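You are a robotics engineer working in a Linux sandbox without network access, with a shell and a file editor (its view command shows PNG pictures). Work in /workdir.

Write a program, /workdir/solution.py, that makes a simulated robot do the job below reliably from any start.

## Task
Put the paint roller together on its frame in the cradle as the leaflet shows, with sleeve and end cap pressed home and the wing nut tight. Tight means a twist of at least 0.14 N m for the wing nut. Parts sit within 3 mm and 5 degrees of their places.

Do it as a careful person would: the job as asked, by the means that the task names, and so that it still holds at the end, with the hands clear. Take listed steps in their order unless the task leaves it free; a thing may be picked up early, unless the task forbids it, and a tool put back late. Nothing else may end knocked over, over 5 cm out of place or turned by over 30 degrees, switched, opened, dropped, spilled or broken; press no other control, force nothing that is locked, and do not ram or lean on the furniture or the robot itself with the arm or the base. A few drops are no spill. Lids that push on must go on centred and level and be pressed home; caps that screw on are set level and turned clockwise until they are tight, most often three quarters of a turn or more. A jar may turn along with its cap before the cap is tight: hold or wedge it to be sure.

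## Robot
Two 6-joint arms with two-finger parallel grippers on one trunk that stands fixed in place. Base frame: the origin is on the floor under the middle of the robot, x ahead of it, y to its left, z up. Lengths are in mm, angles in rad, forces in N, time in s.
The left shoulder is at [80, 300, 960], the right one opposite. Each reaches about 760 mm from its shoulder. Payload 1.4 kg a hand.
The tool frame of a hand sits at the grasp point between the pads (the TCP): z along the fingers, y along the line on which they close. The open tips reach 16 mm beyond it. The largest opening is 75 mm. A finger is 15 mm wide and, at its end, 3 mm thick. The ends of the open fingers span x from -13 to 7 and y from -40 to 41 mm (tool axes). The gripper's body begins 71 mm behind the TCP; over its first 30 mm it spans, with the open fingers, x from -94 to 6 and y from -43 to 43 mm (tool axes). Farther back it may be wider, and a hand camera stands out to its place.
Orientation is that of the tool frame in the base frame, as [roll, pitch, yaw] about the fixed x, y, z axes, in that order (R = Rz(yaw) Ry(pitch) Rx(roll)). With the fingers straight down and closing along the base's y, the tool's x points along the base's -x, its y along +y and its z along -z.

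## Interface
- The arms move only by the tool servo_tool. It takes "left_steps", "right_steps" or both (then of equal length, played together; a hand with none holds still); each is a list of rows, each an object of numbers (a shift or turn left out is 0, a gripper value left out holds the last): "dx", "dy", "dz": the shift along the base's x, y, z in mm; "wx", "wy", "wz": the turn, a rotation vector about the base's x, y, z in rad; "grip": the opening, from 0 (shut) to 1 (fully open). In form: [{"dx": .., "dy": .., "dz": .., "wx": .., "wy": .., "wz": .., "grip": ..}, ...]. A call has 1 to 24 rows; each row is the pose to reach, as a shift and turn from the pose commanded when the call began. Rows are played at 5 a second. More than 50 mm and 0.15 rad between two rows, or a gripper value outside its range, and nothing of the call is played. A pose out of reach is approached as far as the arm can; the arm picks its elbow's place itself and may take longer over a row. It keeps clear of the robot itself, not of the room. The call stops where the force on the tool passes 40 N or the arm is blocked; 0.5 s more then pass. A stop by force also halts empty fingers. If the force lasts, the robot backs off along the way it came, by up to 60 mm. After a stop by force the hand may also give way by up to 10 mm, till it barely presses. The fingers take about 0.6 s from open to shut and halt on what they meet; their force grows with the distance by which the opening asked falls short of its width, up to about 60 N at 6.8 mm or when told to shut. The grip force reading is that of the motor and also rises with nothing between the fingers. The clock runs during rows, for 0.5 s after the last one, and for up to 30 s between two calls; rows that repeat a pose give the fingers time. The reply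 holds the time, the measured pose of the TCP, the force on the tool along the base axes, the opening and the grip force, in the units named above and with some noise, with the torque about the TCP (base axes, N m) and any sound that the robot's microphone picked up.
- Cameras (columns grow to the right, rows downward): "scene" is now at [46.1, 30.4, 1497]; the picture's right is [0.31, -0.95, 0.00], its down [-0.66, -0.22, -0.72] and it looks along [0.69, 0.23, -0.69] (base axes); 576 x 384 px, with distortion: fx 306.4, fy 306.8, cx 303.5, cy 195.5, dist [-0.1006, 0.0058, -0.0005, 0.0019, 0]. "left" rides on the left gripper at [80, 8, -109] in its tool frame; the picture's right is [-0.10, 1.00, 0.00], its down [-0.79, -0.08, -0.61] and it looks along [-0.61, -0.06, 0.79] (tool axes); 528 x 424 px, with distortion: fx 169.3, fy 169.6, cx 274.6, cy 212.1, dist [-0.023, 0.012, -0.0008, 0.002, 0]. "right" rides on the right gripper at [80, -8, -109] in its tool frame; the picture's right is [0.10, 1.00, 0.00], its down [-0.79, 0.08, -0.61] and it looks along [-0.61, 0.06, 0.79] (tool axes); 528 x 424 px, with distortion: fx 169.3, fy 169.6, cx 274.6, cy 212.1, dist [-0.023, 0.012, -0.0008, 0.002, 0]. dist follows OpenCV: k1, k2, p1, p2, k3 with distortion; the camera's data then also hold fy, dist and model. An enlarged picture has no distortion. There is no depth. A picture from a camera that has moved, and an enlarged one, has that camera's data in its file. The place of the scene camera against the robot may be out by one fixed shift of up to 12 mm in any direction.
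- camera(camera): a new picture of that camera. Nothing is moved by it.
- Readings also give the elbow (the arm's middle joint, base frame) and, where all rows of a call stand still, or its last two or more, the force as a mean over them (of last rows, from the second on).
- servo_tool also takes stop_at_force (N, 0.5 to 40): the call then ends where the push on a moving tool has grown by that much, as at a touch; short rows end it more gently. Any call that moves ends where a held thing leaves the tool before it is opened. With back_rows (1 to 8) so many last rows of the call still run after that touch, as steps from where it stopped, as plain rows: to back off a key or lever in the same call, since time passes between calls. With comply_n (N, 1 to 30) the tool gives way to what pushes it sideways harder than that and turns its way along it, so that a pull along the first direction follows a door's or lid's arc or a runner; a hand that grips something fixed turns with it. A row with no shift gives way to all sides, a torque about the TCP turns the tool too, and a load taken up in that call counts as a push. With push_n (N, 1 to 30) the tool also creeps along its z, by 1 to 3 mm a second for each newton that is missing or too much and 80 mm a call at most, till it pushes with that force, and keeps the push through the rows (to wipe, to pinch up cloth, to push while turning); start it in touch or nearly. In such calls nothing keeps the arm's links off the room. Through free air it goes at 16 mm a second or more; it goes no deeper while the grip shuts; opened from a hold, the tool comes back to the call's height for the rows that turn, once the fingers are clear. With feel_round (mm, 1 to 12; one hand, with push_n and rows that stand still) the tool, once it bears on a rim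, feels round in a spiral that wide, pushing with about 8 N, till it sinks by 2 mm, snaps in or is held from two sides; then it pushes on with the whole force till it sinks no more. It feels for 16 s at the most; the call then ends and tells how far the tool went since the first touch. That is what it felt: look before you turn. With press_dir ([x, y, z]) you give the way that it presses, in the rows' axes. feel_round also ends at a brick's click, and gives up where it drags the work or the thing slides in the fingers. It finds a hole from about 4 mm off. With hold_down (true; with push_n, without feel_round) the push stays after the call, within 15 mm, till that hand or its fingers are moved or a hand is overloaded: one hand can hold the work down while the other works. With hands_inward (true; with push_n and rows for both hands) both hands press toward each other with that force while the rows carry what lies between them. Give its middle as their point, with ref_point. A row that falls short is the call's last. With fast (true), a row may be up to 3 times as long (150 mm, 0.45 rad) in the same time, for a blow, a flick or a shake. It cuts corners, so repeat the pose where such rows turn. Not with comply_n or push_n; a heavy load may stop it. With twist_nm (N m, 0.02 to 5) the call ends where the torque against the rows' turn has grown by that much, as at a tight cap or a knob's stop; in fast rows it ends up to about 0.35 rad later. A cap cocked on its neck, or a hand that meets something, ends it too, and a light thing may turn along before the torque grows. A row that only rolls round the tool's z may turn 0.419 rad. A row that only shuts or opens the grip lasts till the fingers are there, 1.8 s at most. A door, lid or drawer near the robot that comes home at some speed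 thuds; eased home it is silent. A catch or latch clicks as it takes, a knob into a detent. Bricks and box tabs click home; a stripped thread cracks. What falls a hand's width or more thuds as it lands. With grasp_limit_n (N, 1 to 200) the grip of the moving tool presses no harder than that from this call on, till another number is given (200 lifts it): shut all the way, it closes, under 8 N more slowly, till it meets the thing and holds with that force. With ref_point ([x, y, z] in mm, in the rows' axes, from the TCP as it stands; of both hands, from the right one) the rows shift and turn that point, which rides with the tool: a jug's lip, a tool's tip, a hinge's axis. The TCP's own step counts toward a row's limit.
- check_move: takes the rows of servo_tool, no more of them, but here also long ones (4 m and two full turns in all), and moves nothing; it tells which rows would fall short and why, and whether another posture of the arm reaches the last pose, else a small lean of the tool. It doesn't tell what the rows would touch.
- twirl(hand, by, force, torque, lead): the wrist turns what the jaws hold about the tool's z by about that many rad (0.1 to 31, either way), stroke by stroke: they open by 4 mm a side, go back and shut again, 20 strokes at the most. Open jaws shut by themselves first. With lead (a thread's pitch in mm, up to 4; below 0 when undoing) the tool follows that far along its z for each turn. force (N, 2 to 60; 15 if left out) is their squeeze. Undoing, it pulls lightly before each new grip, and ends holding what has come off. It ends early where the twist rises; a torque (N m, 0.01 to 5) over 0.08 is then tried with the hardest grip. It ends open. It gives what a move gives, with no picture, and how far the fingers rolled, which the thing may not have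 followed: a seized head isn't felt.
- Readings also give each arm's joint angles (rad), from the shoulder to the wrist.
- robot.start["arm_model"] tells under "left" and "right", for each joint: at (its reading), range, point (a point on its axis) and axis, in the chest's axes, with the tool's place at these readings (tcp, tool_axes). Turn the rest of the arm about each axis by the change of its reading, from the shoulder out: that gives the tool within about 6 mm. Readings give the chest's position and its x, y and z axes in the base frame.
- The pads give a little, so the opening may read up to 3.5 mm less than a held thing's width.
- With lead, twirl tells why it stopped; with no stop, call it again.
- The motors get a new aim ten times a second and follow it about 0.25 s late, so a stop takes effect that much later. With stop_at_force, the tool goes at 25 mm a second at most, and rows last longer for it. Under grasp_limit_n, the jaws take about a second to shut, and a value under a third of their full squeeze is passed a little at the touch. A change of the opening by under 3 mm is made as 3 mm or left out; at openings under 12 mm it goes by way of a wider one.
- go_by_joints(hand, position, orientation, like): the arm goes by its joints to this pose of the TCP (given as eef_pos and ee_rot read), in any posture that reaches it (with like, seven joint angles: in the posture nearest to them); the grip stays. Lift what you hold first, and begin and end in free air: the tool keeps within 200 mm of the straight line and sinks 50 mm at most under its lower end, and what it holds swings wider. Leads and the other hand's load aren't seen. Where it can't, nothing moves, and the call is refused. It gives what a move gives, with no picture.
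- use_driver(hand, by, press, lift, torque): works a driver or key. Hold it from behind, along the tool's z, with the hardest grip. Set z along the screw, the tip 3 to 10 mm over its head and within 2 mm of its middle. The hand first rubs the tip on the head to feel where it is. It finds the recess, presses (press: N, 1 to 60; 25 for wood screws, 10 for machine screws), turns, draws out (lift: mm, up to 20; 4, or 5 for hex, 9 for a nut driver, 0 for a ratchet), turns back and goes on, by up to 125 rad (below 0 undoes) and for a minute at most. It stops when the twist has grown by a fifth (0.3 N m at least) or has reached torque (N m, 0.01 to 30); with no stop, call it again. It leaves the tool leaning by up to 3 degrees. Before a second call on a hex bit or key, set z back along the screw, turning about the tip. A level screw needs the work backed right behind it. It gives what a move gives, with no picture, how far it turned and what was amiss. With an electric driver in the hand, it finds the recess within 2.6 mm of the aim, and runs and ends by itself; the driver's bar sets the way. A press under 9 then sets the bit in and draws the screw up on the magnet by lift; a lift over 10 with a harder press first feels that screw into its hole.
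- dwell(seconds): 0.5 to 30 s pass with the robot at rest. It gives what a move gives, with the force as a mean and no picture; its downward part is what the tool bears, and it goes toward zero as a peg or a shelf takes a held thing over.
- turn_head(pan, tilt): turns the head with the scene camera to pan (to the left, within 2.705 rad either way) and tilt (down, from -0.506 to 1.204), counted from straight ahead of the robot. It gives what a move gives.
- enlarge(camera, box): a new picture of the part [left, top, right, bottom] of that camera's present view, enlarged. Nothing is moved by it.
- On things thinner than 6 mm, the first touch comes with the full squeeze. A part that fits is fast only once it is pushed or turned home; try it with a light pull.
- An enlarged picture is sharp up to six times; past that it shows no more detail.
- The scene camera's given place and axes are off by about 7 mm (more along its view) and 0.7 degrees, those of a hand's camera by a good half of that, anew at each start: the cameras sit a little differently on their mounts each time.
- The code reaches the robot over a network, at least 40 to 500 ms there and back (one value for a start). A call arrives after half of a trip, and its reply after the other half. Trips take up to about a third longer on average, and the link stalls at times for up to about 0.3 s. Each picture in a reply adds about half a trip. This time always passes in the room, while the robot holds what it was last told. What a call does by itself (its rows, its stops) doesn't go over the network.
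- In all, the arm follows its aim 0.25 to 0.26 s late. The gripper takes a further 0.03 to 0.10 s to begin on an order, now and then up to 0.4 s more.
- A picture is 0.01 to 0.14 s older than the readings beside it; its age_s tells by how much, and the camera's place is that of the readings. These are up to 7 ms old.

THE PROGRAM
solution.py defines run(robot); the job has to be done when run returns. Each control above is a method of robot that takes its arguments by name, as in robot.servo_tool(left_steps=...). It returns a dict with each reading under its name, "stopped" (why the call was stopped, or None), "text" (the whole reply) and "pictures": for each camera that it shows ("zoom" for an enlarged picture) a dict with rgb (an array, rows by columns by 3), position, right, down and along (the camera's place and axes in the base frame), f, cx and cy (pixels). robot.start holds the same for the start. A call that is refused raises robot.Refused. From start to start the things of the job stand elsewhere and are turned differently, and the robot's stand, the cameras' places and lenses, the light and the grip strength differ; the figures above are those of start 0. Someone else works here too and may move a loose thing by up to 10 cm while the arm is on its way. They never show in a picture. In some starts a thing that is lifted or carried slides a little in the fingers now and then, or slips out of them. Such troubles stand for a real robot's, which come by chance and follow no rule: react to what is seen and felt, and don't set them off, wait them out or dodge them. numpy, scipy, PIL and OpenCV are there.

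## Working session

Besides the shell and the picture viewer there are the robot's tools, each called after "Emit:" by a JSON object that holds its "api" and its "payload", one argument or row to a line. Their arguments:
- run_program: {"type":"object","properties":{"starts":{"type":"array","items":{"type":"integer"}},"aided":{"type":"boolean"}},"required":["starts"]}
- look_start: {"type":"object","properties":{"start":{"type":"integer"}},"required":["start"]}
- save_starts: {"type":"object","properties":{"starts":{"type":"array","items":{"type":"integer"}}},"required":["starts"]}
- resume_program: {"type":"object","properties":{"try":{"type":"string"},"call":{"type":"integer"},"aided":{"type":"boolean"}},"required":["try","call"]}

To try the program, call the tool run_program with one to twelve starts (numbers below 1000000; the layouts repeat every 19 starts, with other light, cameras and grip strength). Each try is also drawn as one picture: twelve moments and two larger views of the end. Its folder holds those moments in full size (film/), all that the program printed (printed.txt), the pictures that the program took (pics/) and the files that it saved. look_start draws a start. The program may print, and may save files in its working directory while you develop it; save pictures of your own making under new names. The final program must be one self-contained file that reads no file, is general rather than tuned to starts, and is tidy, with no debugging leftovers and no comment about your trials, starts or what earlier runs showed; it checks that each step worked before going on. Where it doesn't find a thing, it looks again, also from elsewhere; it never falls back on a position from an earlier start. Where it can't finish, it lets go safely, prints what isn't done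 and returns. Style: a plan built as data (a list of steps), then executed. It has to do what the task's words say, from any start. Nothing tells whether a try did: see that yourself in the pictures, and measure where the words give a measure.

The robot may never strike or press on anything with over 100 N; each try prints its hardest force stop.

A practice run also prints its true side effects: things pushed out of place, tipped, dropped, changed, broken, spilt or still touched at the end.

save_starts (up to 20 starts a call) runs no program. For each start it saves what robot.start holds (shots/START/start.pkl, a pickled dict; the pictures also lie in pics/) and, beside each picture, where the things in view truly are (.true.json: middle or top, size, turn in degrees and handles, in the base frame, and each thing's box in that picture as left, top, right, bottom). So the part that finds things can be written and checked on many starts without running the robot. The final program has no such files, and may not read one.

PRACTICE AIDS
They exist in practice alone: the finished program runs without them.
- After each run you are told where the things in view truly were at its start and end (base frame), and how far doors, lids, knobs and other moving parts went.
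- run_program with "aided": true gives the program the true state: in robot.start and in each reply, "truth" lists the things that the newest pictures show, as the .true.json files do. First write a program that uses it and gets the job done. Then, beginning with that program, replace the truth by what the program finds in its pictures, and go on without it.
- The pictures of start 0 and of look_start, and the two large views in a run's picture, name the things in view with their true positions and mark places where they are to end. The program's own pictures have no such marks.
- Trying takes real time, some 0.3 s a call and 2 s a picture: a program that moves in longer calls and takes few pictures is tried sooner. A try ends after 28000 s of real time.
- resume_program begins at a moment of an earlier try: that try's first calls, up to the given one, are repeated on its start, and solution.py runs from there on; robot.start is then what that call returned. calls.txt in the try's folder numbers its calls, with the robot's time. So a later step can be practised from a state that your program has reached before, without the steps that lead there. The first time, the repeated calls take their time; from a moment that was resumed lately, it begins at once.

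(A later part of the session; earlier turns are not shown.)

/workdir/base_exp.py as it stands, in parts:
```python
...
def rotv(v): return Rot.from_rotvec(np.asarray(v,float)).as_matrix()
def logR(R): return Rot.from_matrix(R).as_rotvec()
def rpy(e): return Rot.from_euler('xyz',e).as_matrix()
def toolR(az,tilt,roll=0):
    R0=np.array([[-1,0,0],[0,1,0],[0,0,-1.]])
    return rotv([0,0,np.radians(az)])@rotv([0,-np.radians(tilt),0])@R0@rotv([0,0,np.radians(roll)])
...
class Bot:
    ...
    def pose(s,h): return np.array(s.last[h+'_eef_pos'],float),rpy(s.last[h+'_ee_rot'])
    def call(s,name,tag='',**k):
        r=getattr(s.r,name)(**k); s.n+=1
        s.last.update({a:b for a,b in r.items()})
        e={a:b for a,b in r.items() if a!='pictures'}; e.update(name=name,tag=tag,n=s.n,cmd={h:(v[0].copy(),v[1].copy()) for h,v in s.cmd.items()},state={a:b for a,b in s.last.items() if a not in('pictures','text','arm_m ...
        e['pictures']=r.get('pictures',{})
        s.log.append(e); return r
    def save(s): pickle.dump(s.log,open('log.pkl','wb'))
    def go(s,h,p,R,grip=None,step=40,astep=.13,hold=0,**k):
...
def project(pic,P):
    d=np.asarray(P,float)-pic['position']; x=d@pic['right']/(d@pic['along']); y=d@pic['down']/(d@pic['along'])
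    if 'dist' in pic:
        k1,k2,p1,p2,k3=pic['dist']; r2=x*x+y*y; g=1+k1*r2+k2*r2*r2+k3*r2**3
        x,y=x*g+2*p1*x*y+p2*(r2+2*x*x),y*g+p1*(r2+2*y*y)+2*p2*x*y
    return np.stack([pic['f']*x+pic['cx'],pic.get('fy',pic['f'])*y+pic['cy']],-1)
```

View /workdir/v/m1.png

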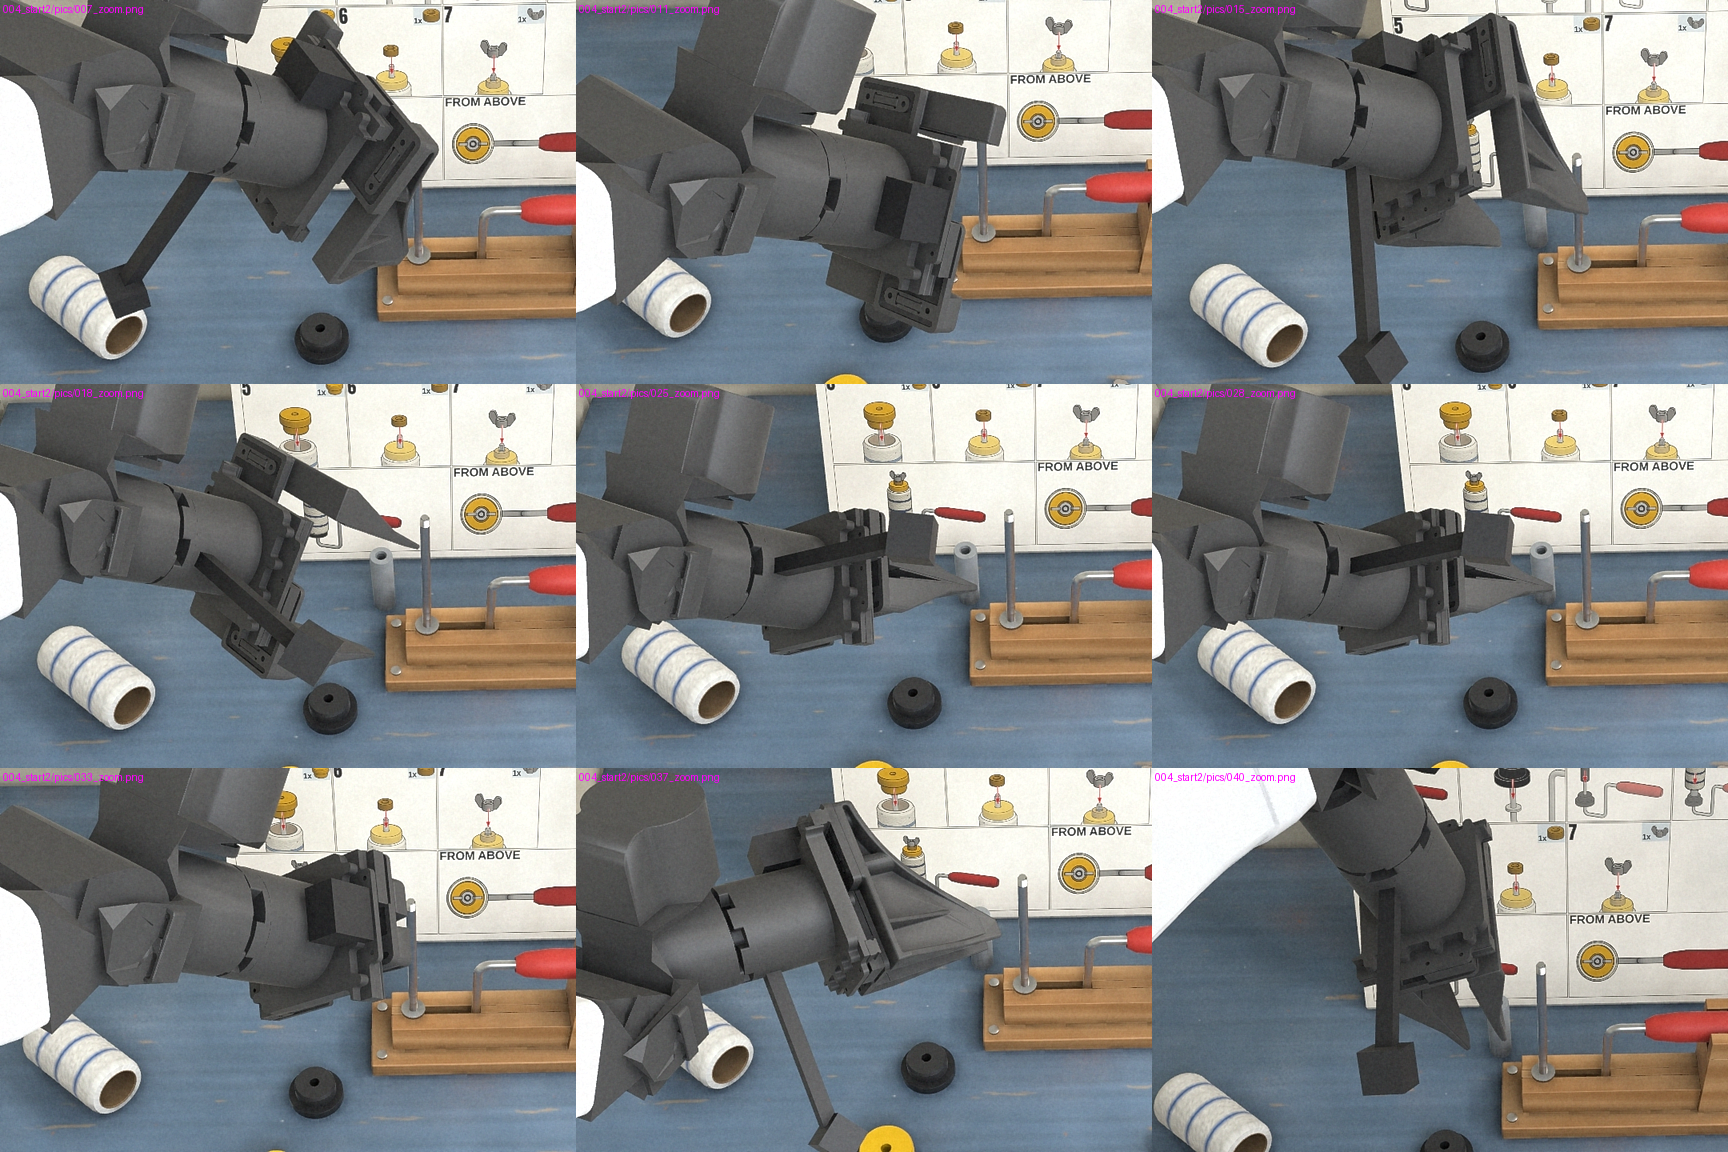

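View /workdir/v/m2.png

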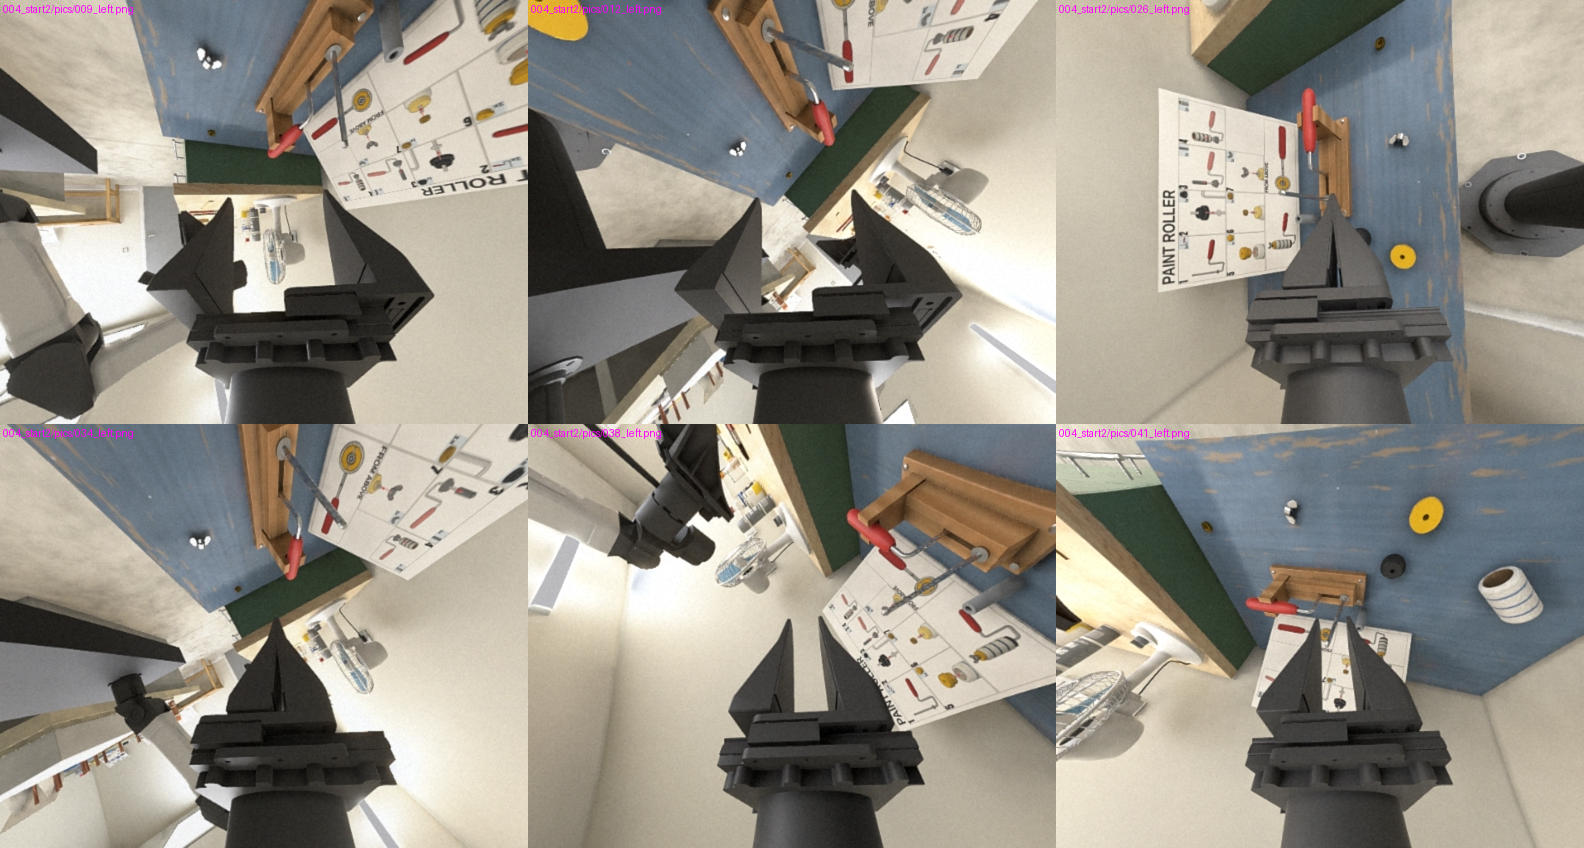

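```bash
cd /workdir; cat > base2.py <<'EOF'
JI=[0,1,3,4,5,6]
class Arm:
    def __init__(s,start,hand):
        m=start['arm_model'][hand]
        c=np.array(start['chest position']);
        s.at=np.array(m['at'])[JI]; s.rng=np.array(m['range'])[JI]
        s.pt=np.array(m['point'])[JI]+c; s.ax=np.array(m['axis'])[JI]
        s.ax/=np.linalg.norm(s.ax,axis=1)[:,None]
        s.tcp=np.array(m['tcp'])+c; s.R=Rot.from_matrix(np.array(m['tool_axes']).T).as_matrix()
    def fk(s,q,full=False):
        R=np.eye(3);t=np.zeros(3);P=[];A=[]
        for i in range(6):
            p=R@s.pt[i]+t; a=R@s.ax[i]; P.append(p);A.append(a)
            Q=rotv(a*(q[i]-s.at[i])); R=Q@R; t=Q@(t-p)+p
        if full: return R@s.tcp+t,R@s.R,np.array(P),np.array(A)
        return R@s.tcp+t,R@s.R
    def jac(s,q):
        p,R,P,A=s.fk(q,True)
        return np.vstack([np.cross(A,p-P).T,A.T])
    def ik(s,p,R,q0=None,it=60):
        q=(s.at if q0 is None else np.array(q0)).copy()
        for k in range(it):
            a,B,P,A=s.fk(q,True)
            e=np.r_[p-a,200*logR(R@B.T)]
            if np.linalg.norm(e)<.01: return q,True
            Jm=np.vstack([np.cross(A,a-P).T,200*A.T])
            d=np.linalg.solve(Jm.T@Jm+30*np.eye(6),Jm.T@e)
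            d*=min(1,.4/np.abs(d).max())
            q=np.clip(q+d,s.rng[:,0],s.rng[:,1])
        return q,False
class JBot(Bot):
    def __init__(s,robot,start=None):
        Bot.__init__(s,robot); s.arm={h:Arm(start or robot.start,h) for h in s.cmd}
        s.qc={h:s.q(h) for h in s.cmd}
    def q(s,h): return np.array(s.last[h+'_joint angles'])[JI]
    def goq(s,h,q,grip=None,hold=0,tag='',n=None,**k):
        A=s.arm[h]; q0=s.qc[h]; q=np.array(q,float)
        if n is None:
            n=1
            while True:
                Ps=[A.fk(q0+(q-q0)*i/n) for i in range(n+1)]
                if all(np.linalg.norm(a[0]-b[0])<45 and np.linalg.norm(logR(a[1]@b[1].T))<.14 for a,b in zip(Ps,Ps[1:])): break
                n+=1
        return s.path(h,[q0+(q-q0)*i/n for i in range(1,n+1)]+[q]*hold,grip,tag,**k)
    def path(s,h,Q,grip=None,tag='',**k):
        A=s.arm[h]
        while Q:
            p0,R0=A.fk(s.qc[h]); rows=[]
            for qq in Q[:24]:
                p,R=A.fk(qq); row=dict(zip(('dx','dy','dz','wx','wy','wz'),map(float,np.r_[p-p0,logR(R@R0.T)])))
                if grip is not None: row['grip']=grip
                rows.append(row)
            s.qc[h]=np.array(Q[:24][-1]); Q=Q[24:]
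            r=s.call('servo_tool',tag=tag,**{h+'_steps':rows},**k); s.log[-1]['qc']={a:b.copy() for a,b in s.qc.items()}
            if r['stopped']: print('STOP',r['stopped']); s.qc[h]=s.q(h); break
        return r
EOF
cat > e2.py <<'EOF'
def run(robot):
    b=JBot(robot); A=b.arm['left']
    q,ok=A.ik(np.array([520,150,1000.]),toolR(-25,55)); print(q,ok)
    b.goq('left',q,hold=10)
    steps=[1,2,3,4,5,6,7,8,7,6,5,4,3,2,1,0,-1,-2,-3,-4,-5,-6,-7,-8,-7,-6,-5,-4,-3,-2,-1,0,1,2,3,4]
    for k in steps:
        r=b.goq('left',q+k*np.array([.005,.005,.005,.01,.01,.01]),hold=4,tag='all')
    for k in range(6):
        b.goq('left',q+4*np.array([.005,.005,.005,.01,.01,.01]),hold=4,tag='wait')
    for k in range(2):
        b.goq('left',q+(-20 if k else 20)*np.array([.005,.005,.005,.01,.01,.01]),hold=0,tag='big')
        for i in range(5): b.goq('left',b.qc['left'],hold=0,tag='after')
    b.save()
EOF
cat base_exp.py base2.py e2.py > solution.py
```

```text
(no output)
```

Emit:
{"api": "run_program", "payload": {
  "starts": [2]
}}

```text
start 2: the program ran to its end; ended at 85 s after 55 calls; force stops 0; side effects: none; picture: runs/005_start2/film.png
truly, at the start (base frame, mm): roller hub middle [500.0, 86.0, 752.0], turned -103.0 degrees; spacer tube middle [629.0, 37.0, 776.0], turned 171.0 degrees; brass bush middle [440.0, -352.0, 744.0], turned -63.0 degrees; roller sleeve middle [526.0, 299.0, 768.0], turned -39.0 degrees; roller end cap middle [407.0, 116.0, 753.0], turned -95.0 degrees; wing nut middle [406.0, -122.0, 749.0], turned 159.0 degrees; roller frame middle [560.0, -107.0, 846.0], turned -90.0 degrees; desk fan speed dial middle [687.0, -592.0, 957.0], turned to 0.0 degrees (shut 0.0, open 120.0)
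truly, at the end (base frame, mm): roller hub middle [500.0, 86.0, 752.0], turned -103.0 degrees; spacer tube middle [629.0, 37.0, 776.0], turned 171.0 degrees; brass bush middle [440.0, -352.0, 744.0], turned -63.0 degrees; roller sleeve middle [526.0, 299.0, 768.0], turned -39.0 degrees; roller end cap middle [407.0, 116.0, 753.0], turned -95.0 degrees; wing nut middle [406.0, -122.0, 749.0], turned 159.0 degrees; roller frame middle [560.0, -107.0, 846.0], turned -90.0 degrees; desk fan speed dial middle [687.0, -592.0, 957.0], turned to 0.0 degrees (shut 0.0, open 120.0); paint roller leaflet middle [781.0, -32.0, 873.0], turned -90.0 degrees
truly, parts that move: desk fan speed dial turns from 0 (shut) to 120 (open) degrees: 0 at the start, 0 to 0 on the way, 0 at the end
[ 0.28  0.17  1.82  0.19  1.44 -0.09] True
```

```bash
cd /workdir; R=$(ls -d runs/* | tail -1); cat $R/printed.txt; cat base_exp.py base2.py > explib.py; cat > a2.py <<'EOF'
from explib import *
import sys
L=pickle.load(open(sys.argv[1]+'/log.pkl','rb'))
A=Arm(pickle.load(open('shots/2/start.pkl','rb')),'left')
q0=L[0]['qc']['left']
for e in L:
    q=np.array(e['left_joint angles'])[JI]; p,R=A.fk(q)
    q2,_=A.ik(np.array(e['left_eef_pos']),rpy(e['left_ee_rot']),q)
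    F=np.array(e.get('left_mean force',e['left_force'])); w=np.r_[F/1000,e['left_ft_torque']]
    print(e['tag'][:3],e['clock'],np.round(1000*(e['qc']['left']-q0)[[0,3]]),'q-qc',np.round(1000*(q-e['qc']['left'])).astype(int),'tau',np.round(A.jac(q).T@w,2),np.round(p-e['left_eef_pos'],1))
EOF
python3 a2.py $R
```

```text
[ 0.28  0.17  1.82  0.19  1.44 -0.09] True
 4.2 [0. 0.] q-qc [-8 19 -6 12 -1  6] tau [-0.02 -0.2  -0.83 -0.51  0.05  0.05] [-0.2 -0.2 -0.1]
all 5.8 [ 5. 10.] q-qc [ -8  14 -11   2 -10  -2] tau [-0.34 -0.15 -0.67 -0.44  0.14 -0.06] [-0.  -0.5  0.4]
all 7.5 [10. 20.] q-qc [ -8   9 -11  -8 -13 -10] tau [-0.09 -0.3  -0.74 -0.44 -0.01 -0.04] [ 0.1 -0.4  0.7]
all 9.1 [15. 30.] q-qc [ -6   4 -12 -18 -10  -8] tau [-0.11 -0.28 -0.7  -0.44  0.07 -0.05] [0.1 0.4 0.2]
all 10.7 [20. 40.] q-qc [ -6   1 -12 -21  -6  -9] tau [-0.29 -0.35 -0.64 -0.38  0.11 -0.05] [ 0.4  0.7 -0.4]
all 12.4 [25. 50.] q-qc [ -6  -4 -13 -17 -13 -12] tau [-0.17 -0.36 -0.53 -0.29  0.07 -0.05] [-0.1  0.5 -0.4]
all 14.0 [30. 60.] q-qc [ -9  -9 -11 -20 -16 -14] tau [-0.15 -0.41 -0.51 -0.27  0.06 -0.05] [-0.2  0.7 -0.4]
all 15.6 [35. 70.] q-qc [ -3 -14  -8 -23  -5 -13] tau [-0.1  -0.45 -0.5  -0.25  0.01 -0.03] [-0.  -0.4 -0.2]
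all 17.3 [40. 80.] q-qc [ -8 -19  -9 -24 -12 -11] tau [-0.13 -0.6  -0.51 -0.21  0.03 -0.05] [-0.1  0.  -0.1]
all 18.9 [35. 70.] q-qc [ -3 -14  -4 -13  -2  -1] tau [ 0.   -0.23 -0.11 -0.01 -0.02  0.04] [ 0.2 -0.1  0.2]
all 20.5 [30. 60.] q-qc [ 0 -9  1 -3  5  7] tau [-0.18 -0.21 -0.1  -0.01  0.05  0.05] [-0.1 -0.1  0.1]
all 22.2 [25. 50.] q-qc [ 1 -4  6  7 10 14] tau [0.05 0.21 0.42 0.25 0.   0.04] [-0.   0.8 -0.2]
all 23.8 [20. 40.] q-qc [ 5  1 11 10  2 10] tau [ 0.12  0.17  0.23  0.15 -0.04  0.06] [-0.5 -0.4 -0.4]
all 25.4 [15. 30.] q-qc [ 3  6 14 12  4  9] tau [ 0.22  0.19  0.31  0.2  -0.07  0.04] [0.  0.  0.1]
all 27.1 [10. 20.] q-qc [ 2 11 17 20  5 11] tau [-0.03  0.45  0.63  0.35  0.03  0.06] [ 0.4  0.5 -0. ]
all 28.7 [ 5. 10.] q-qc [ 7 16 15 21 11 10] tau [ 0.18  0.48  0.56  0.29 -0.06  0.02] [0.4 0.  0. ]
all 30.3 [0. 0.] q-qc [ 5 19 13 17  7  8] tau [ 0.13  0.75  0.67  0.32 -0.02  0.06] [-0.  -0.1  0.5]
all 31.9 [ -5. -10.] q-qc [ 4 24 15 22  3 13] tau [ 0.22  0.71  0.67  0.31 -0.05  0.07] [-0.2 -0.2 -0.4]
all 33.6 [-10. -20.] q-qc [ 7 24  8 27  8  9] tau [ 0.17  0.73  0.57  0.25 -0.05  0.08] [-0.3 -0.3 -0.8]
all 35.2 [-15. -30.] q-qc [ 3 18 13 19  2 12] tau [ 0.17  0.47  0.24  0.08 -0.03  0.06] [-0.4  0.2 -0.2]
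all 36.9 [-20. -40.] q-qc [ 3 18 16 17  5 11] tau [ 0.24  0.66  0.42  0.17 -0.07  0.06] [0.1 0.1 0.6]
all 38.5 [-25. -50.] q-qc [ 3 20 21 13  5 11] tau [ 0.17  0.63  0.42  0.16 -0.02  0.06] [ 0.  -0.1  0.1]
all 40.1 [-30. -60.] q-qc [ 2 21 21 20  5  9] tau [ 0.14  0.72  0.57  0.23 -0.02  0.02] [-0.3  0.5 -0.2]
all 41.8 [-35. -70.] q-qc [ 7 21 20 19  8  8] tau [0.06 0.79 0.69 0.3  0.01 0.05] [ 0.  -0.1  0.1]
all 43.4 [-40. -80.] q-qc [ 5 19 15 17  7  9] tau [ 0.15  0.58  0.44  0.19 -0.01  0.06] [-0.2  0.4  0.1]
all 45.0 [-35. -70.] q-qc [ 2 14 10  5 -1  1] tau [ 0.05  0.2   0.   -0.04 -0.01 -0.02] [-0.2 -0.1  0.1]
all 46.6 [-30. -60.] q-qc [-1  9  5 -3 -9 -9] tau [ 0.    0.13 -0.02 -0.06  0.01 -0.03] [-0.3  0.3 -0.1]
all 48.3 [-25. -50.] q-qc [ -3   4   0 -13  -7 -10] tau [-0.09  0.01 -0.3  -0.24  0.03 -0.06] [-0.3 -0.1  0.1]
all 49.9 [-20. -40.] q-qc [ -2   1  -5 -14  -3 -11] tau [-0.08  0.01 -0.04 -0.07  0.02 -0.08] [ 0.1  0.5 -0.5]
all 51.6 [-15. -30.] q-qc [ -4  -4 -10 -19  -6 -11] tau [-0.32 -0.19 -0.31 -0.2   0.12 -0.05] [ 0.   0.1 -0.1]
all 53.2 [-10. -20.] q-qc [ -5  -9 -12 -26  -9 -14] tau [-0.12 -0.43 -0.52 -0.28  0.03 -0.05] [0.2 0.  0.1]
all 54.8 [ -5. -10.] q-qc [ -3 -14  -6 -27  -4 -10] tau [-0.15 -0.46 -0.58 -0.32  0.05 -0.07] [-0.2  0.1 -0.4]
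all 56.5 [0. 0.] q-qc [ -5 -12 -11 -14 -12 -15] tau [-0.09 -0.49 -0.28 -0.09  0.01 -0.06] [-0.3 -0.3 -0.8]
all 58.1 [ 5. 10.] q-qc [ -5 -12 -14 -16 -10 -13] tau [-0.13 -0.37 -0.25 -0.12  0.02 -0.03] [-0.  -0.1 -0.4]
all 59.7 [10. 20.] q-qc [ -6 -17 -11 -24  -9 -14] tau [-0.24 -0.51 -0.49 -0.25  0.09 -0.05] [ 0.4 -0.  -0. ]
all 61.4 [15. 30.] q-qc [ -8 -20  -9 -22 -12 -12] tau [-0.26 -0.68 -0.61 -0.27  0.07 -0.04] [0.  0.1 0.2]
all 63.0 [20. 40.] q-qc [ -6 -18 -10 -14  -8 -13] tau [-0.18 -0.44 -0.31 -0.12  0.06 -0.03] [ 0.1 -0.2 -0.1]
wai 64.6 [20. 40.] q-qc [ -6 -18 -10 -14  -8 -13] tau [-0.17 -0.31 -0.1  -0.    0.05 -0.08] [ 0.2 -0.1  0.1]
wai 66.2 [20. 40.] q-qc [ -6 -18  -8 -14  -8 -13] tau [-0.04 -0.42 -0.22 -0.06  0.01 -0.06] [-0.1  0.2 -0.5]
wai 67.9 [20. 40.] q-qc [ -6 -18  -8 -14  -8 -13] tau [-0.1  -0.33 -0.2  -0.08  0.   -0.06] [-0.1  0.5 -0.4]
wai 69.5 [20. 40.] q-qc [ -6 -18  -8 -14  -8 -13] tau [-0.22 -0.27 -0.08  0.    0.06 -0.04] [-0.   0.6 -0.2]
wai 71.2 [20. 40.] q-qc [ -6 -18  -8 -14  -8 -13] tau [-0.02 -0.3  -0.13 -0.03 -0.01 -0.04] [0.1 0.6 0. ]
wai 72.8 [20. 40.] q-qc [ -6 -17  -8 -14  -8 -13] tau [-0.17 -0.29 -0.1  -0.03  0.06 -0.03] [ 0.   0.4 -0.3]
big 74.0 [100. 200.] q-qc [ -9 -13  -6 -29 -23 -26] tau [-0.1  -0.52 -0.44 -0.19  0.03 -0.03] [-0.3  0.1  0.1]
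aft 74.8 [100. 200.] q-qc [ -9 -13  -6 -22 -13 -12] tau [-0.15 -0.39 -0.31 -0.11  0.03 -0.05] [-0.   0.3  0.2]
aft 75.7 [100. 200.] q-qc [ -9 -13  -5 -22 -13 -12] tau [-0.04 -0.39 -0.24 -0.05  0.01 -0.09] [-0.2  0.4 -0. ]
aft 76.5 [100. 200.] q-qc [ -9 -13  -5 -22 -13 -12] tau [-0.08 -0.34 -0.3  -0.12  0.01 -0.03] [-0.1  0.4  0.1]
aft 77.3 [100. 200.] q-qc [ -9 -13  -5 -22 -13 -12] tau [-0.03 -0.38 -0.25 -0.06 -0.   -0.07] [0.  0.4 0.2]
aft 78.2 [100. 200.] q-qc [ -9 -13  -5 -22 -13 -12] tau [-0.26 -0.3  -0.16 -0.03  0.11 -0.07] [0.  0.4 0.2]
big 80.4 [-100. -200.] q-qc [ 1 11 21 16 15 19] tau [ 0.43 -0.11 -0.01  0.07 -0.12  0.05] [-0.3  0.1  0.3]
aft 81.3 [-100. -200.] q-qc [ 1 11 21 11  5  9] tau [ 0.32  0.55  0.53  0.29 -0.08  0.09] [-0.  -0.  -0.2]
aft 82.1 [-100. -200.] q-qc [ 1 11 21 11  5  9] tau [ 0.07  0.48  0.55  0.31 -0.02  0.06] [-0.  -0.1 -0.3]
aft 82.9 [-100. -200.] q-qc [ 1 11 19 11  5  9] tau [ 0.15  0.48  0.53  0.3  -0.02  0.08] [ 0.2 -0.1  0.5]
aft 83.8 [-100. -200.] q-qc [ 1 11 19 11  5  9] tau [0.02 0.34 0.38 0.24 0.02 0.09] [ 0.1 -0.1  0.3]
aft 84.6 [-100. -200.] q-qc [ 1 11 19 11  5  9] tau [ 0.1   0.41  0.36  0.19 -0.03  0.05] [ 0.1 -0.   0.2]
```

```bash
cd /workdir; cat > e3.py <<'EOF'
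def run(robot):
    b=JBot(robot); A=b.arm['left']
    if abs(robot.start['head pan, tilt'][0]+0.03)>0.005:
        q,ok=A.ik(np.array([520,150,1000.]),toolR(-25,55)); print(q,ok)
        b.goq('left',q,hold=5)
        unit=np.array([.006,.02,.016,.022,.011,.012])
        for amp,ln in [(1.0,1),(1.3,1),(1.6,1),(2.0,1),(2.5,1),(1.3,2)]:
            for sg in (1,1,1,-1,-1,-1):
                c=b.q('left')
                b.path('left',[c+sg*amp*unit]*ln+[c],tag='p%.1f_%d_%d'%(amp,ln,sg))
        rng=np.random.default_rng(0)
        for k in range(6):
            t=q+rng.normal(size=6)*.03
            b.path('left',[t+unit*a for a in (2.5,-2.2,1.9,-1.6,1.4,-1.2,1,-.8,0)],tag='dither')
        for k in range(6):
            t=q+rng.normal(size=6)*.03
            b.path('left',[t+unit*a for a in (2,2,-1.7,-1.7,1.4,1.4,-1.1,-1.1,.9,.9,-.7,-.7,0)],tag='dither2')
        for k in range(8):
            t=q+rng.normal(size=6)*.05; sg=np.sign(t-b.q('left')); c=b.q('left')
            b.path('left',[c+(t-c)*f+sg*unit*.75 for f in (.25,.5,.75,1,1)]+[t],tag='ff')
    else:
        b.go('right',[330,-380,1000],toolR(0,0))
        b.goq('left',A.ik(np.array([300,400,1000.]),toolR(10,10))[0])
        for box in ([215,30,395,150],[100,130,280,250],[260,130,440,250],[100,190,280,310],[260,190,440,310],[380,170,500,290]):
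            b.call('enlarge',tag='ref',camera='scene',box=box)
        rng=np.random.default_rng(1); k=0
        while k<36:
            p=np.array([rng.uniform(380,620),rng.uniform(-40,330),rng.uniform(860,1050)])
            if p[1]<130 and p[0]>430 and p[2]<1000: continue
            R=toolR(rng.uniform(-60,20),rng.uniform(0,75),rng.uniform(-70,70))
            q,ok=A.ik(p,R)
            if not ok or np.min(np.minimum(q-A.rng[:,0],A.rng[:,1]-q))<.1: continue
            cam=p+R@[80,8,-109]; al=R@[-.61,-.06,.79]; d=np.array([730,-30,800])-cam
            if al@d/np.linalg.norm(d)<.7 or (R.T@d)[0]<-.61*np.linalg.norm(d): continue
            Ps=[A.fk(b.qc['left']+(q-b.qc['left'])*f)[0] for f in np.linspace(0,1,20)]
            if any(P[2]<850 or (P[1]<130 and P[0]>430 and P[2]<995) for P in Ps): continue
            b.goq('left',q,hold=3); b.call('camera',tag='pose',camera='left'); k+=1
            if k%6==0:
                for sg in (1,-1):
                    b.goq('left',q+sg*.06,hold=1); b.goq('left',q,hold=3); b.call('camera',tag='back%d'%sg,camera='left')
    b.save()
EOF
cat base_exp.py base2.py e3.py > solution.py
```

```text
(no output)
```

Emit:
{"api": "run_program", "payload": {
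  "starts": [2,16],
  "aided": true
}}

```text
start 2: the program ran to its end; ended at 157 s after 116 calls; force stops 0; side effects: none; picture: runs/006_start2/film.png
truly, at the start (base frame, mm): roller hub middle [500.0, 86.0, 752.0], turned -103.0 degrees; spacer tube middle [629.0, 37.0, 776.0], turned 171.0 degrees; brass bush middle [440.0, -352.0, 744.0], turned -63.0 degrees; roller sleeve middle [526.0, 299.0, 768.0], turned -39.0 degrees; roller end cap middle [407.0, 116.0, 753.0], turned -95.0 degrees; wing nut middle [406.0, -122.0, 749.0], turned 159.0 degrees; roller frame middle [560.0, -107.0, 846.0], turned -90.0 degrees; desk fan speed dial middle [687.0, -592.0, 957.0], turned to 0.0 degrees (shut 0.0, open 120.0)
truly, at the end (base frame, mm): roller hub middle [500.0, 86.0, 752.0], turned -103.0 degrees; spacer tube middle [629.0, 37.0, 776.0], turned 171.0 degrees; brass bush middle [440.0, -352.0, 744.0], turned -63.0 degrees; roller sleeve middle [526.0, 299.0, 768.0], turned -39.0 degrees; roller end cap middle [407.0, 116.0, 753.0], turned -95.0 degrees; wing nut middle [406.0, -122.0, 749.0], turned 159.0 degrees; roller frame middle [560.0, -107.0, 846.0], turned -90.0 degrees; paint stirring stick middle [448.0, -690.0, 912.0], turned -93.0 degrees; paint roller leaflet middle [781.0, -32.0, 873.0], turned -90.0 degrees; desk fan speed dial middle [687.0, -592.0, 957.0], turned to 0.0 degrees (shut 0.0, open 120.0)
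truly, parts that move: desk fan speed dial turns from 0 (shut) to 120 (open) degrees: 0 at the start, 0 to 0 on the way, 0 at the end

start 16: the program crashed; ended at 29 s after 26 calls; force stops 0; side effects: none; picture: runs/006_start16/film.png
truly, at the start (base frame, mm): roller hub middle [515.0, 165.0, 752.0], turned 7.0 degrees; spacer tube middle [473.0, 47.0, 776.0], turned -159.0 degrees; brass bush middle [430.0, -159.0, 744.0], turned -15.0 degrees; roller sleeve middle [635.0, 95.0, 768.0], turned 95.0 degrees; roller end cap middle [382.0, 4.0, 753.0], turned -61.0 degrees; wing nut middle [522.0, -322.0, 749.0], turned -177.0 degrees; roller frame middle [560.0, -107.0, 846.0], turned -90.0 degrees; desk fan speed dial middle [687.0, -592.0, 957.0], turned to 0.0 degrees (shut 0.0, open 120.0)
truly, at the end (base frame, mm): roller hub middle [515.0, 165.0, 752.0], turned 7.0 degrees; spacer tube middle [473.0, 47.0, 776.0], turned -159.0 degrees; brass bush middle [430.0, -159.0, 744.0], turned -15.0 degrees; roller sleeve middle [635.0, 95.0, 768.0], turned 95.0 degrees; roller end cap middle [382.0, 4.0, 753.0], turned -61.0 degrees; wing nut middle [522.0, -322.0, 749.0], turned -177.0 degrees; roller frame middle [560.0, -107.0, 846.0], turned -90.0 degrees; paint roller leaflet middle [814.0, 20.0, 873.0], turned -93.0 degrees; desk fan speed dial middle [687.0, -592.0, 957.0], turned to 0.0 degrees (shut 0.0, open 120.0)
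truly, parts that move: desk fan speed dial turns from 0 (shut) to 120 (open) degrees: 0 at the start, 0 to 0 on the way, 0 at the end
[ 0.28  0.17  1.82  0.19  1.44 -0.09] True
Traceback (most recent call last):
  File "solution.py", line 109, in run
    b.path('left',[c+sg*amp*unit]*ln+[c],tag='p%.1f_%d_%d'%(amp,ln,sg))
    ~~~~~~^^^^^^^^^^^^^^^^^^^^^^^^^^^^^^^^^^^^^^^^^^^^^^^^^^^^^^^^^^^^^
  File "solution.py", line 97, in path
    r=s.call('servo_tool',tag=tag,**{h+'_steps':rows},**k); s.log[-1]['qc']={a:b.copy() for a,b in s.qc.items()}
  File "solution.py", line 17, in call
    r=getattr(s.r,name)(**k); s.n+=1
Refused: row 2 steps farther than a row can; nothing moved
```

```bash
cd /workdir; ls -la runs/; R=$(ls -d runs/*start16 | tail -1); cat > a3.py <<'EOF'
from explib import *
import sys
L=pickle.load(open(sys.argv[1]+'/log.pkl','rb'))
qp=None
for e in L:
    q=np.array(e['left_joint angles'])[JI]
    if qp is not None: print(e['tag'],e['clock'],'step',np.round(1000*(q-qp)).astype(int),'q-qc',np.round(1000*(q-e['qc']['left'])).astype(int))
    qp=q
EOF
python3 a3.py $R
```

```text
total 32
drwxr-xr-x 8 agent agent 4096 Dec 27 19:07 .
drwxr-xr-x 7 agent agent 4096 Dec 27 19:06 ..
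drwxr-xr-x 3 agent agent 4096 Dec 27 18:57 002_start2
drwxr-xr-x 4 agent agent 4096 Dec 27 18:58 003_start2
drwxr-xr-x 4 agent agent 4096 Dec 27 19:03 004_start2
drwxr-xr-x 4 agent agent 4096 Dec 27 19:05 005_start2
drwxr-xr-x 4 agent agent 4096 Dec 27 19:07 006_start16
drwxr-xr-x 4 agent agent 4096 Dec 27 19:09 006_start2Traceback (most recent call last):
  File "/workdir/a3.py", line 3, in <module>
    L=pickle.load(open(sys.argv[1]+'/log.pkl','rb'))
                  ~~~~^^^^^^^^^^^^^^^^^^^^^^^^^^^^^
FileNotFoundError: [Errno 2] No such file or directory: 'runs/006_start16/log.pkl'
```

```bash
cd /workdir; cat > e4.py <<'EOF'
def zoom_at(b,cam,pic,P,half,tag):
    h=cam; 
    if cam!='scene':
        p,R=b.pose(h); s=8 if h=='left' else -8
        pic=dict(pic); p0,R0=pic['tool']; 
        M=R@R0.T
        pic.update(position=p+M@(pic['position']-p0),right=M@pic['right'],down=M@pic['down'],along=M@pic['along'])
    c=project(pic,P); H,W=pic['rgb'].shape[:2]; hx=half*W/H
    c=np.clip(c,[hx,half],[W-hx,H-half])
    return b.call('enlarge',tag=tag,camera=cam,box=[int(c[0]-hx),int(c[1]-half),int(c[0]+hx),int(c[1]+half)])
def run(robot):
    b=JBot(robot); A=b.arm['left']
    try: work(b,robot,A)
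    finally: b.save()
def work(b,robot,A):
    pan=robot.start['head pan, tilt'][0]
    pics={h:dict(robot.start['pictures'][h],tool=b.pose(h)) for h in ('left','right')}; sc=robot.start['pictures']['scene']
    if abs(pan-0.017)<0.005:
        q,ok=A.ik(np.array([520,150,1000.]),toolR(-25,55)); print(q,ok)
        b.goq('left',q,hold=5)
        unit=np.array([.006,.02,.016,.022,.011,.012])
        for amp,ln in [(1.0,1),(1.3,1),(1.6,1),(2.0,1),(2.5,1),(1.3,2)]:
            for sg in (1,1,1,-1,-1,-1):
                c=b.q('left'); u=unit*[1,1,-1,1,1,1]
                b.path('left',[c+sg*amp*u]*ln+[c],tag='p%.1f_%d_%d'%(amp,ln,sg))
        rng=np.random.default_rng(0)
        for k in range(6):
            t=q+rng.normal(size=6)*.02; b.goq('left',t)
            b.path('left',[t+u*a for a in (2,-1.8,1.6,-1.4,1.2,-1.1,1,-.8,0)],tag='dither')
        for k in range(6):
            t=q+rng.normal(size=6)*.02; b.goq('left',t)
            b.path('left',[t+u*a for a in (2,2,-1.7,-1.7,1.4,1.4,-1.1,-1.1,.9,.9,-.7,-.7,0)],tag='dither2')
        for k in range(8):
            t=q+rng.normal(size=6)*.03; sg=np.sign(t-b.q('left')); c=b.q('left')
            b.path('left',[c+(t-c)*f+sg*unit*.75 for f in (.25,.5,.75,1,1)]+[t],tag='ff')
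    elif abs(pan+0.03)<0.005:
        T={t['name']:np.array(t['centre']) for t in robot.start['truth']}
        b.goq('right',b.arm['right'].ik(np.array([330,-330,1000.]),toolR(0,0))[0])
        for name,h,views in [('roller end cap','left',[(-30,10,45),(-50,45,55),(0,52,50)]),('roller hub','left',[(-10,10,45),(0,45,55),(-50,45,90)]),
                             ('spacer tube','left',[(-20,45,75),(-10,50,70)]),('roller sleeve','left',[(0,10,70),(-40,30,70),(40,45,70)]),
                             ('wing nut','right',[(20,-20,50),(20,10,40),(-20,40,50),(60,40,50)]),('brass bush','right',[(0,10,40),(0,45,45)])]:
            P=T[name]; A=b.arm[h]
            for az,tilt,up in views:
                R=toolR(az,tilt); p,R0=A.fk(b.qc[h])
                q,ok=A.ik(P+[0,0,up],R,b.qc[h]); print(name,ok)
                if np.linalg.norm(p[:2]-P[:2])>50:
                    b.goq(h,A.ik(p+[0,0,60],R0,b.qc[h])[0]); b.goq(h,A.ik(P+[-20,0,130],R,q)[0])
                b.goq(h,q,hold=3); r=b.call('camera',tag=name+' wide',camera=h)
                zoom_at(b,h,pics[h],P,75 if name in('roller sleeve','spacer tube') else 45,name)
            if name=='roller sleeve': b.goq('left',A.ik(np.array([400,330,950.]),toolR(0,0))[0])
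        A=b.arm['left']
        for az,tilt,p in [(-30,55,[500,40,960]),(-60,55,[520,60,950]),(-10,55,[490,20,850])]:
            b.goq('left',A.ik(np.array(p,float),toolR(az,tilt))[0],hold=3); b.call('camera',tag='axle wide',camera='left')
            zoom_at(b,'left',pics['left'],np.array([560,-7,925]),40,'axle tip'); zoom_at(b,'left',pics['left'],np.array([560,-7,860]),110,'axle'); zoom_at(b,'left',pics['left'],np.array([560,-7,790]),45,'collar')
    else:
        for h,y in (('left',1),('right',-1)):
            b.goq(h,b.arm[h].ik(np.array([400,y*300,1050.]),toolR(0,20))[0])
        A=b.arm['left']; B=b.arm['right']
        b.goq('right',B.ik(np.array([430,-90,1100.]),toolR(50,55))[0],hold=3)
        for az,tilt,roll,g in [(-20,50,0,1),(-20,50,0,0),(-40,20,0,.3),(-10,50,90,.3),(-10,50,-90,.3),(-10,50,-90,0),(-10,50,-45,1),(-10,80,45,1),(0,80,0,1),(-60,70,0,.5)]:
            q,ok=A.ik(np.array([460,60,1080.]),toolR(az,tilt,roll),[.4,.3,1.5,.5,1.5,-np.radians(roll)]); print(ok)
            b.goq('left',q,grip=g,hold=4); P,R=b.pose('left')
            b.call('camera',tag='gw',camera='right')
            zoom_at(b,'right',pics['right'],P+R@[0,0,-25],65,'g'); zoom_at(b,'scene',sc,P+R@[0,0,-50],75,'gs')
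            if g<1: zoom_at(b,'left',pics['left'],P,45,'own')
EOF
cat base_exp.py base2.py e4.py > solution.py
```

```text
(no output)
```

Emit:
{"api": "run_program", "payload": {
  "starts": [2,16,17],
  "aided": true
}}

```text
start 2: the program ran to its end; ended at 77 s after 80 calls; force stops 0; side effects: none; picture: runs/007_start2/film.png
truly, at the start (base frame, mm): roller hub middle [500.0, 86.0, 752.0], turned -103.0 degrees; spacer tube middle [629.0, 37.0, 776.0], turned 171.0 degrees; brass bush middle [440.0, -352.0, 744.0], turned -63.0 degrees; roller sleeve middle [526.0, 299.0, 768.0], turned -39.0 degrees; roller end cap middle [407.0, 116.0, 753.0], turned -95.0 degrees; wing nut middle [406.0, -122.0, 749.0], turned 159.0 degrees; roller frame middle [560.0, -107.0, 846.0], turned -90.0 degrees; desk fan speed dial middle [687.0, -592.0, 957.0], turned to 0.0 degrees (shut 0.0, open 120.0)
truly, at the end (base frame, mm): roller hub middle [500.0, 86.0, 752.0], turned -103.0 degrees; spacer tube middle [629.0, 37.0, 776.0], turned 171.0 degrees; brass bush middle [440.0, -352.0, 744.0], turned -63.0 degrees; roller end cap middle [407.0, 116.0, 753.0], turned -95.0 degrees; wing nut middle [406.0, -122.0, 749.0], turned 159.0 degrees; roller frame middle [560.0, -107.0, 846.0], turned -90.0 degrees; paint roller leaflet middle [781.0, -32.0, 873.0], turned -90.0 degrees; top left paint counter drawer middle [576.0, -710.0, 779.0], slid to 0.0 (shut 0.0, open 475.0); desk fan speed dial middle [687.0, -592.0, 957.0], turned to 0.0 degrees (shut 0.0, open 120.0); second left paint counter drawer middle [576.0, -710.0, 635.0], slid to 0.0 (shut 0.0, open 475.0)
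truly, parts that move: desk fan speed dial turns from 0 (shut) to 120 (open) degrees: 0 at the start, 0 to 0 on the way, 0 at the end; desk fan vanes turns from 0 (shut) to 180 (open) degrees: 0 at the start, 0 to 0 on the way, 0 at the end; top left paint counter drawer slides from 0 (shut) to 475 (open) mm: 0 at the start, 0 to 0 on the way, 0 at the end; second left paint counter drawer slides from 0 (shut) to 475 (open) mm: 0 at the start, 0 to 0 on the way, 0 at the end
roller end cap True
roller end cap True
roller end cap True
roller hub True
roller hub True
roller hub True
spacer tube True
spacer tube True
roller sleeve True
roller sleeve True
roller sleeve True
wing nut True
wing nut True
wing nut True
wing nut True
brass bush True
brass bush True

start 16: the program ran to its end; ended at 102 s after 69 calls; force stops 0; side effects: none; picture: runs/007_start16/film.png
truly, at the start (base frame, mm): roller hub middle [515.0, 165.0, 752.0], turned 7.0 degrees; spacer tube middle [473.0, 47.0, 776.0], turned -159.0 degrees; brass bush middle [430.0, -159.0, 744.0], turned -15.0 degrees; roller sleeve middle [635.0, 95.0, 768.0], turned 95.0 degrees; roller end cap middle [382.0, 4.0, 753.0], turned -61.0 degrees; wing nut middle [522.0, -322.0, 749.0], turned -177.0 degrees; roller frame middle [560.0, -107.0, 846.0], turned -90.0 degrees; desk fan speed dial middle [687.0, -592.0, 957.0], turned to 0.0 degrees (shut 0.0, open 120.0)
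truly, at the end (base frame, mm): roller hub middle [515.0, 165.0, 752.0], turned 7.0 degrees; spacer tube middle [473.0, 47.0, 776.0], turned -159.0 degrees; brass bush middle [430.0, -159.0, 744.0], turned -15.0 degrees; roller sleeve middle [635.0, 95.0, 768.0], turned 95.0 degrees; roller end cap middle [382.0, 4.0, 753.0], turned -61.0 degrees; wing nut middle [522.0, -322.0, 749.0], turned -177.0 degrees; roller frame middle [560.0, -107.0, 846.0], turned -90.0 degrees; paint roller leaflet middle [814.0, 20.0, 873.0], turned -93.0 degrees; desk fan speed dial middle [687.0, -592.0, 957.0], turned to 0.0 degrees (shut 0.0, open 120.0)
truly, parts that move: desk fan speed dial turns from 0 (shut) to 120 (open) degrees: 0 at the start, 0 to 0 on the way, 0 at the end
[ 0.28  0.17  1.82  0.19  1.44 -0.09] True

start 17: the program ran to its end; ended at 45 s after 50 calls; force stops 0; side effects: none; picture: runs/007_start17/film.png
truly, at the start (base frame, mm): roller hub middle [417.0, -4.0, 752.0], turned -169.0 degrees; spacer tube middle [546.0, 75.0, 776.0], turned -155.0 degrees; brass bush middle [487.0, -270.0, 744.0], turned 93.0 degrees; roller sleeve middle [433.0, 278.0, 768.0], turned -114.0 degrees; roller end cap middle [367.0, -128.0, 753.0], turned 56.0 degrees; wing nut middle [451.0, -173.0, 749.0], turned 119.0 degrees; roller frame middle [560.0, -107.0, 846.0], turned -90.0 degrees; desk fan speed dial middle [687.0, -592.0, 957.0], turned to 0.0 degrees (shut 0.0, open 120.0); paint roller leaflet middle [777.0, 106.0, 873.0], turned -82.0 degrees
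truly, at the end (base frame, mm): roller hub middle [417.0, -4.0, 752.0], turned -169.0 degrees; spacer tube middle [546.0, 75.0, 776.0], turned -155.0 degrees; brass bush middle [487.0, -270.0, 744.0], turned 93.0 degrees; roller sleeve middle [433.0, 278.0, 768.0], turned -114.0 degrees; roller end cap middle [367.0, -128.0, 753.0], turned 56.0 degrees; wing nut middle [451.0, -173.0, 749.0], turned 119.0 degrees; roller frame middle [560.0, -107.0, 846.0], turned -90.0 degrees; paint roller leaflet middle [777.0, 106.0, 873.0], turned -82.0 degrees
truly, parts that move: desk fan speed dial turns from 0 (shut) to 120 (open) degrees: 0 at the start, 0 to 0 on the way, 0 at the end; desk fan vanes turns from 0 (shut) to 180 (open) degrees: 0 at the start, 0 to 0 on the way, 0 at the end
True
True
False
True
True
True
True
True
True
True
```

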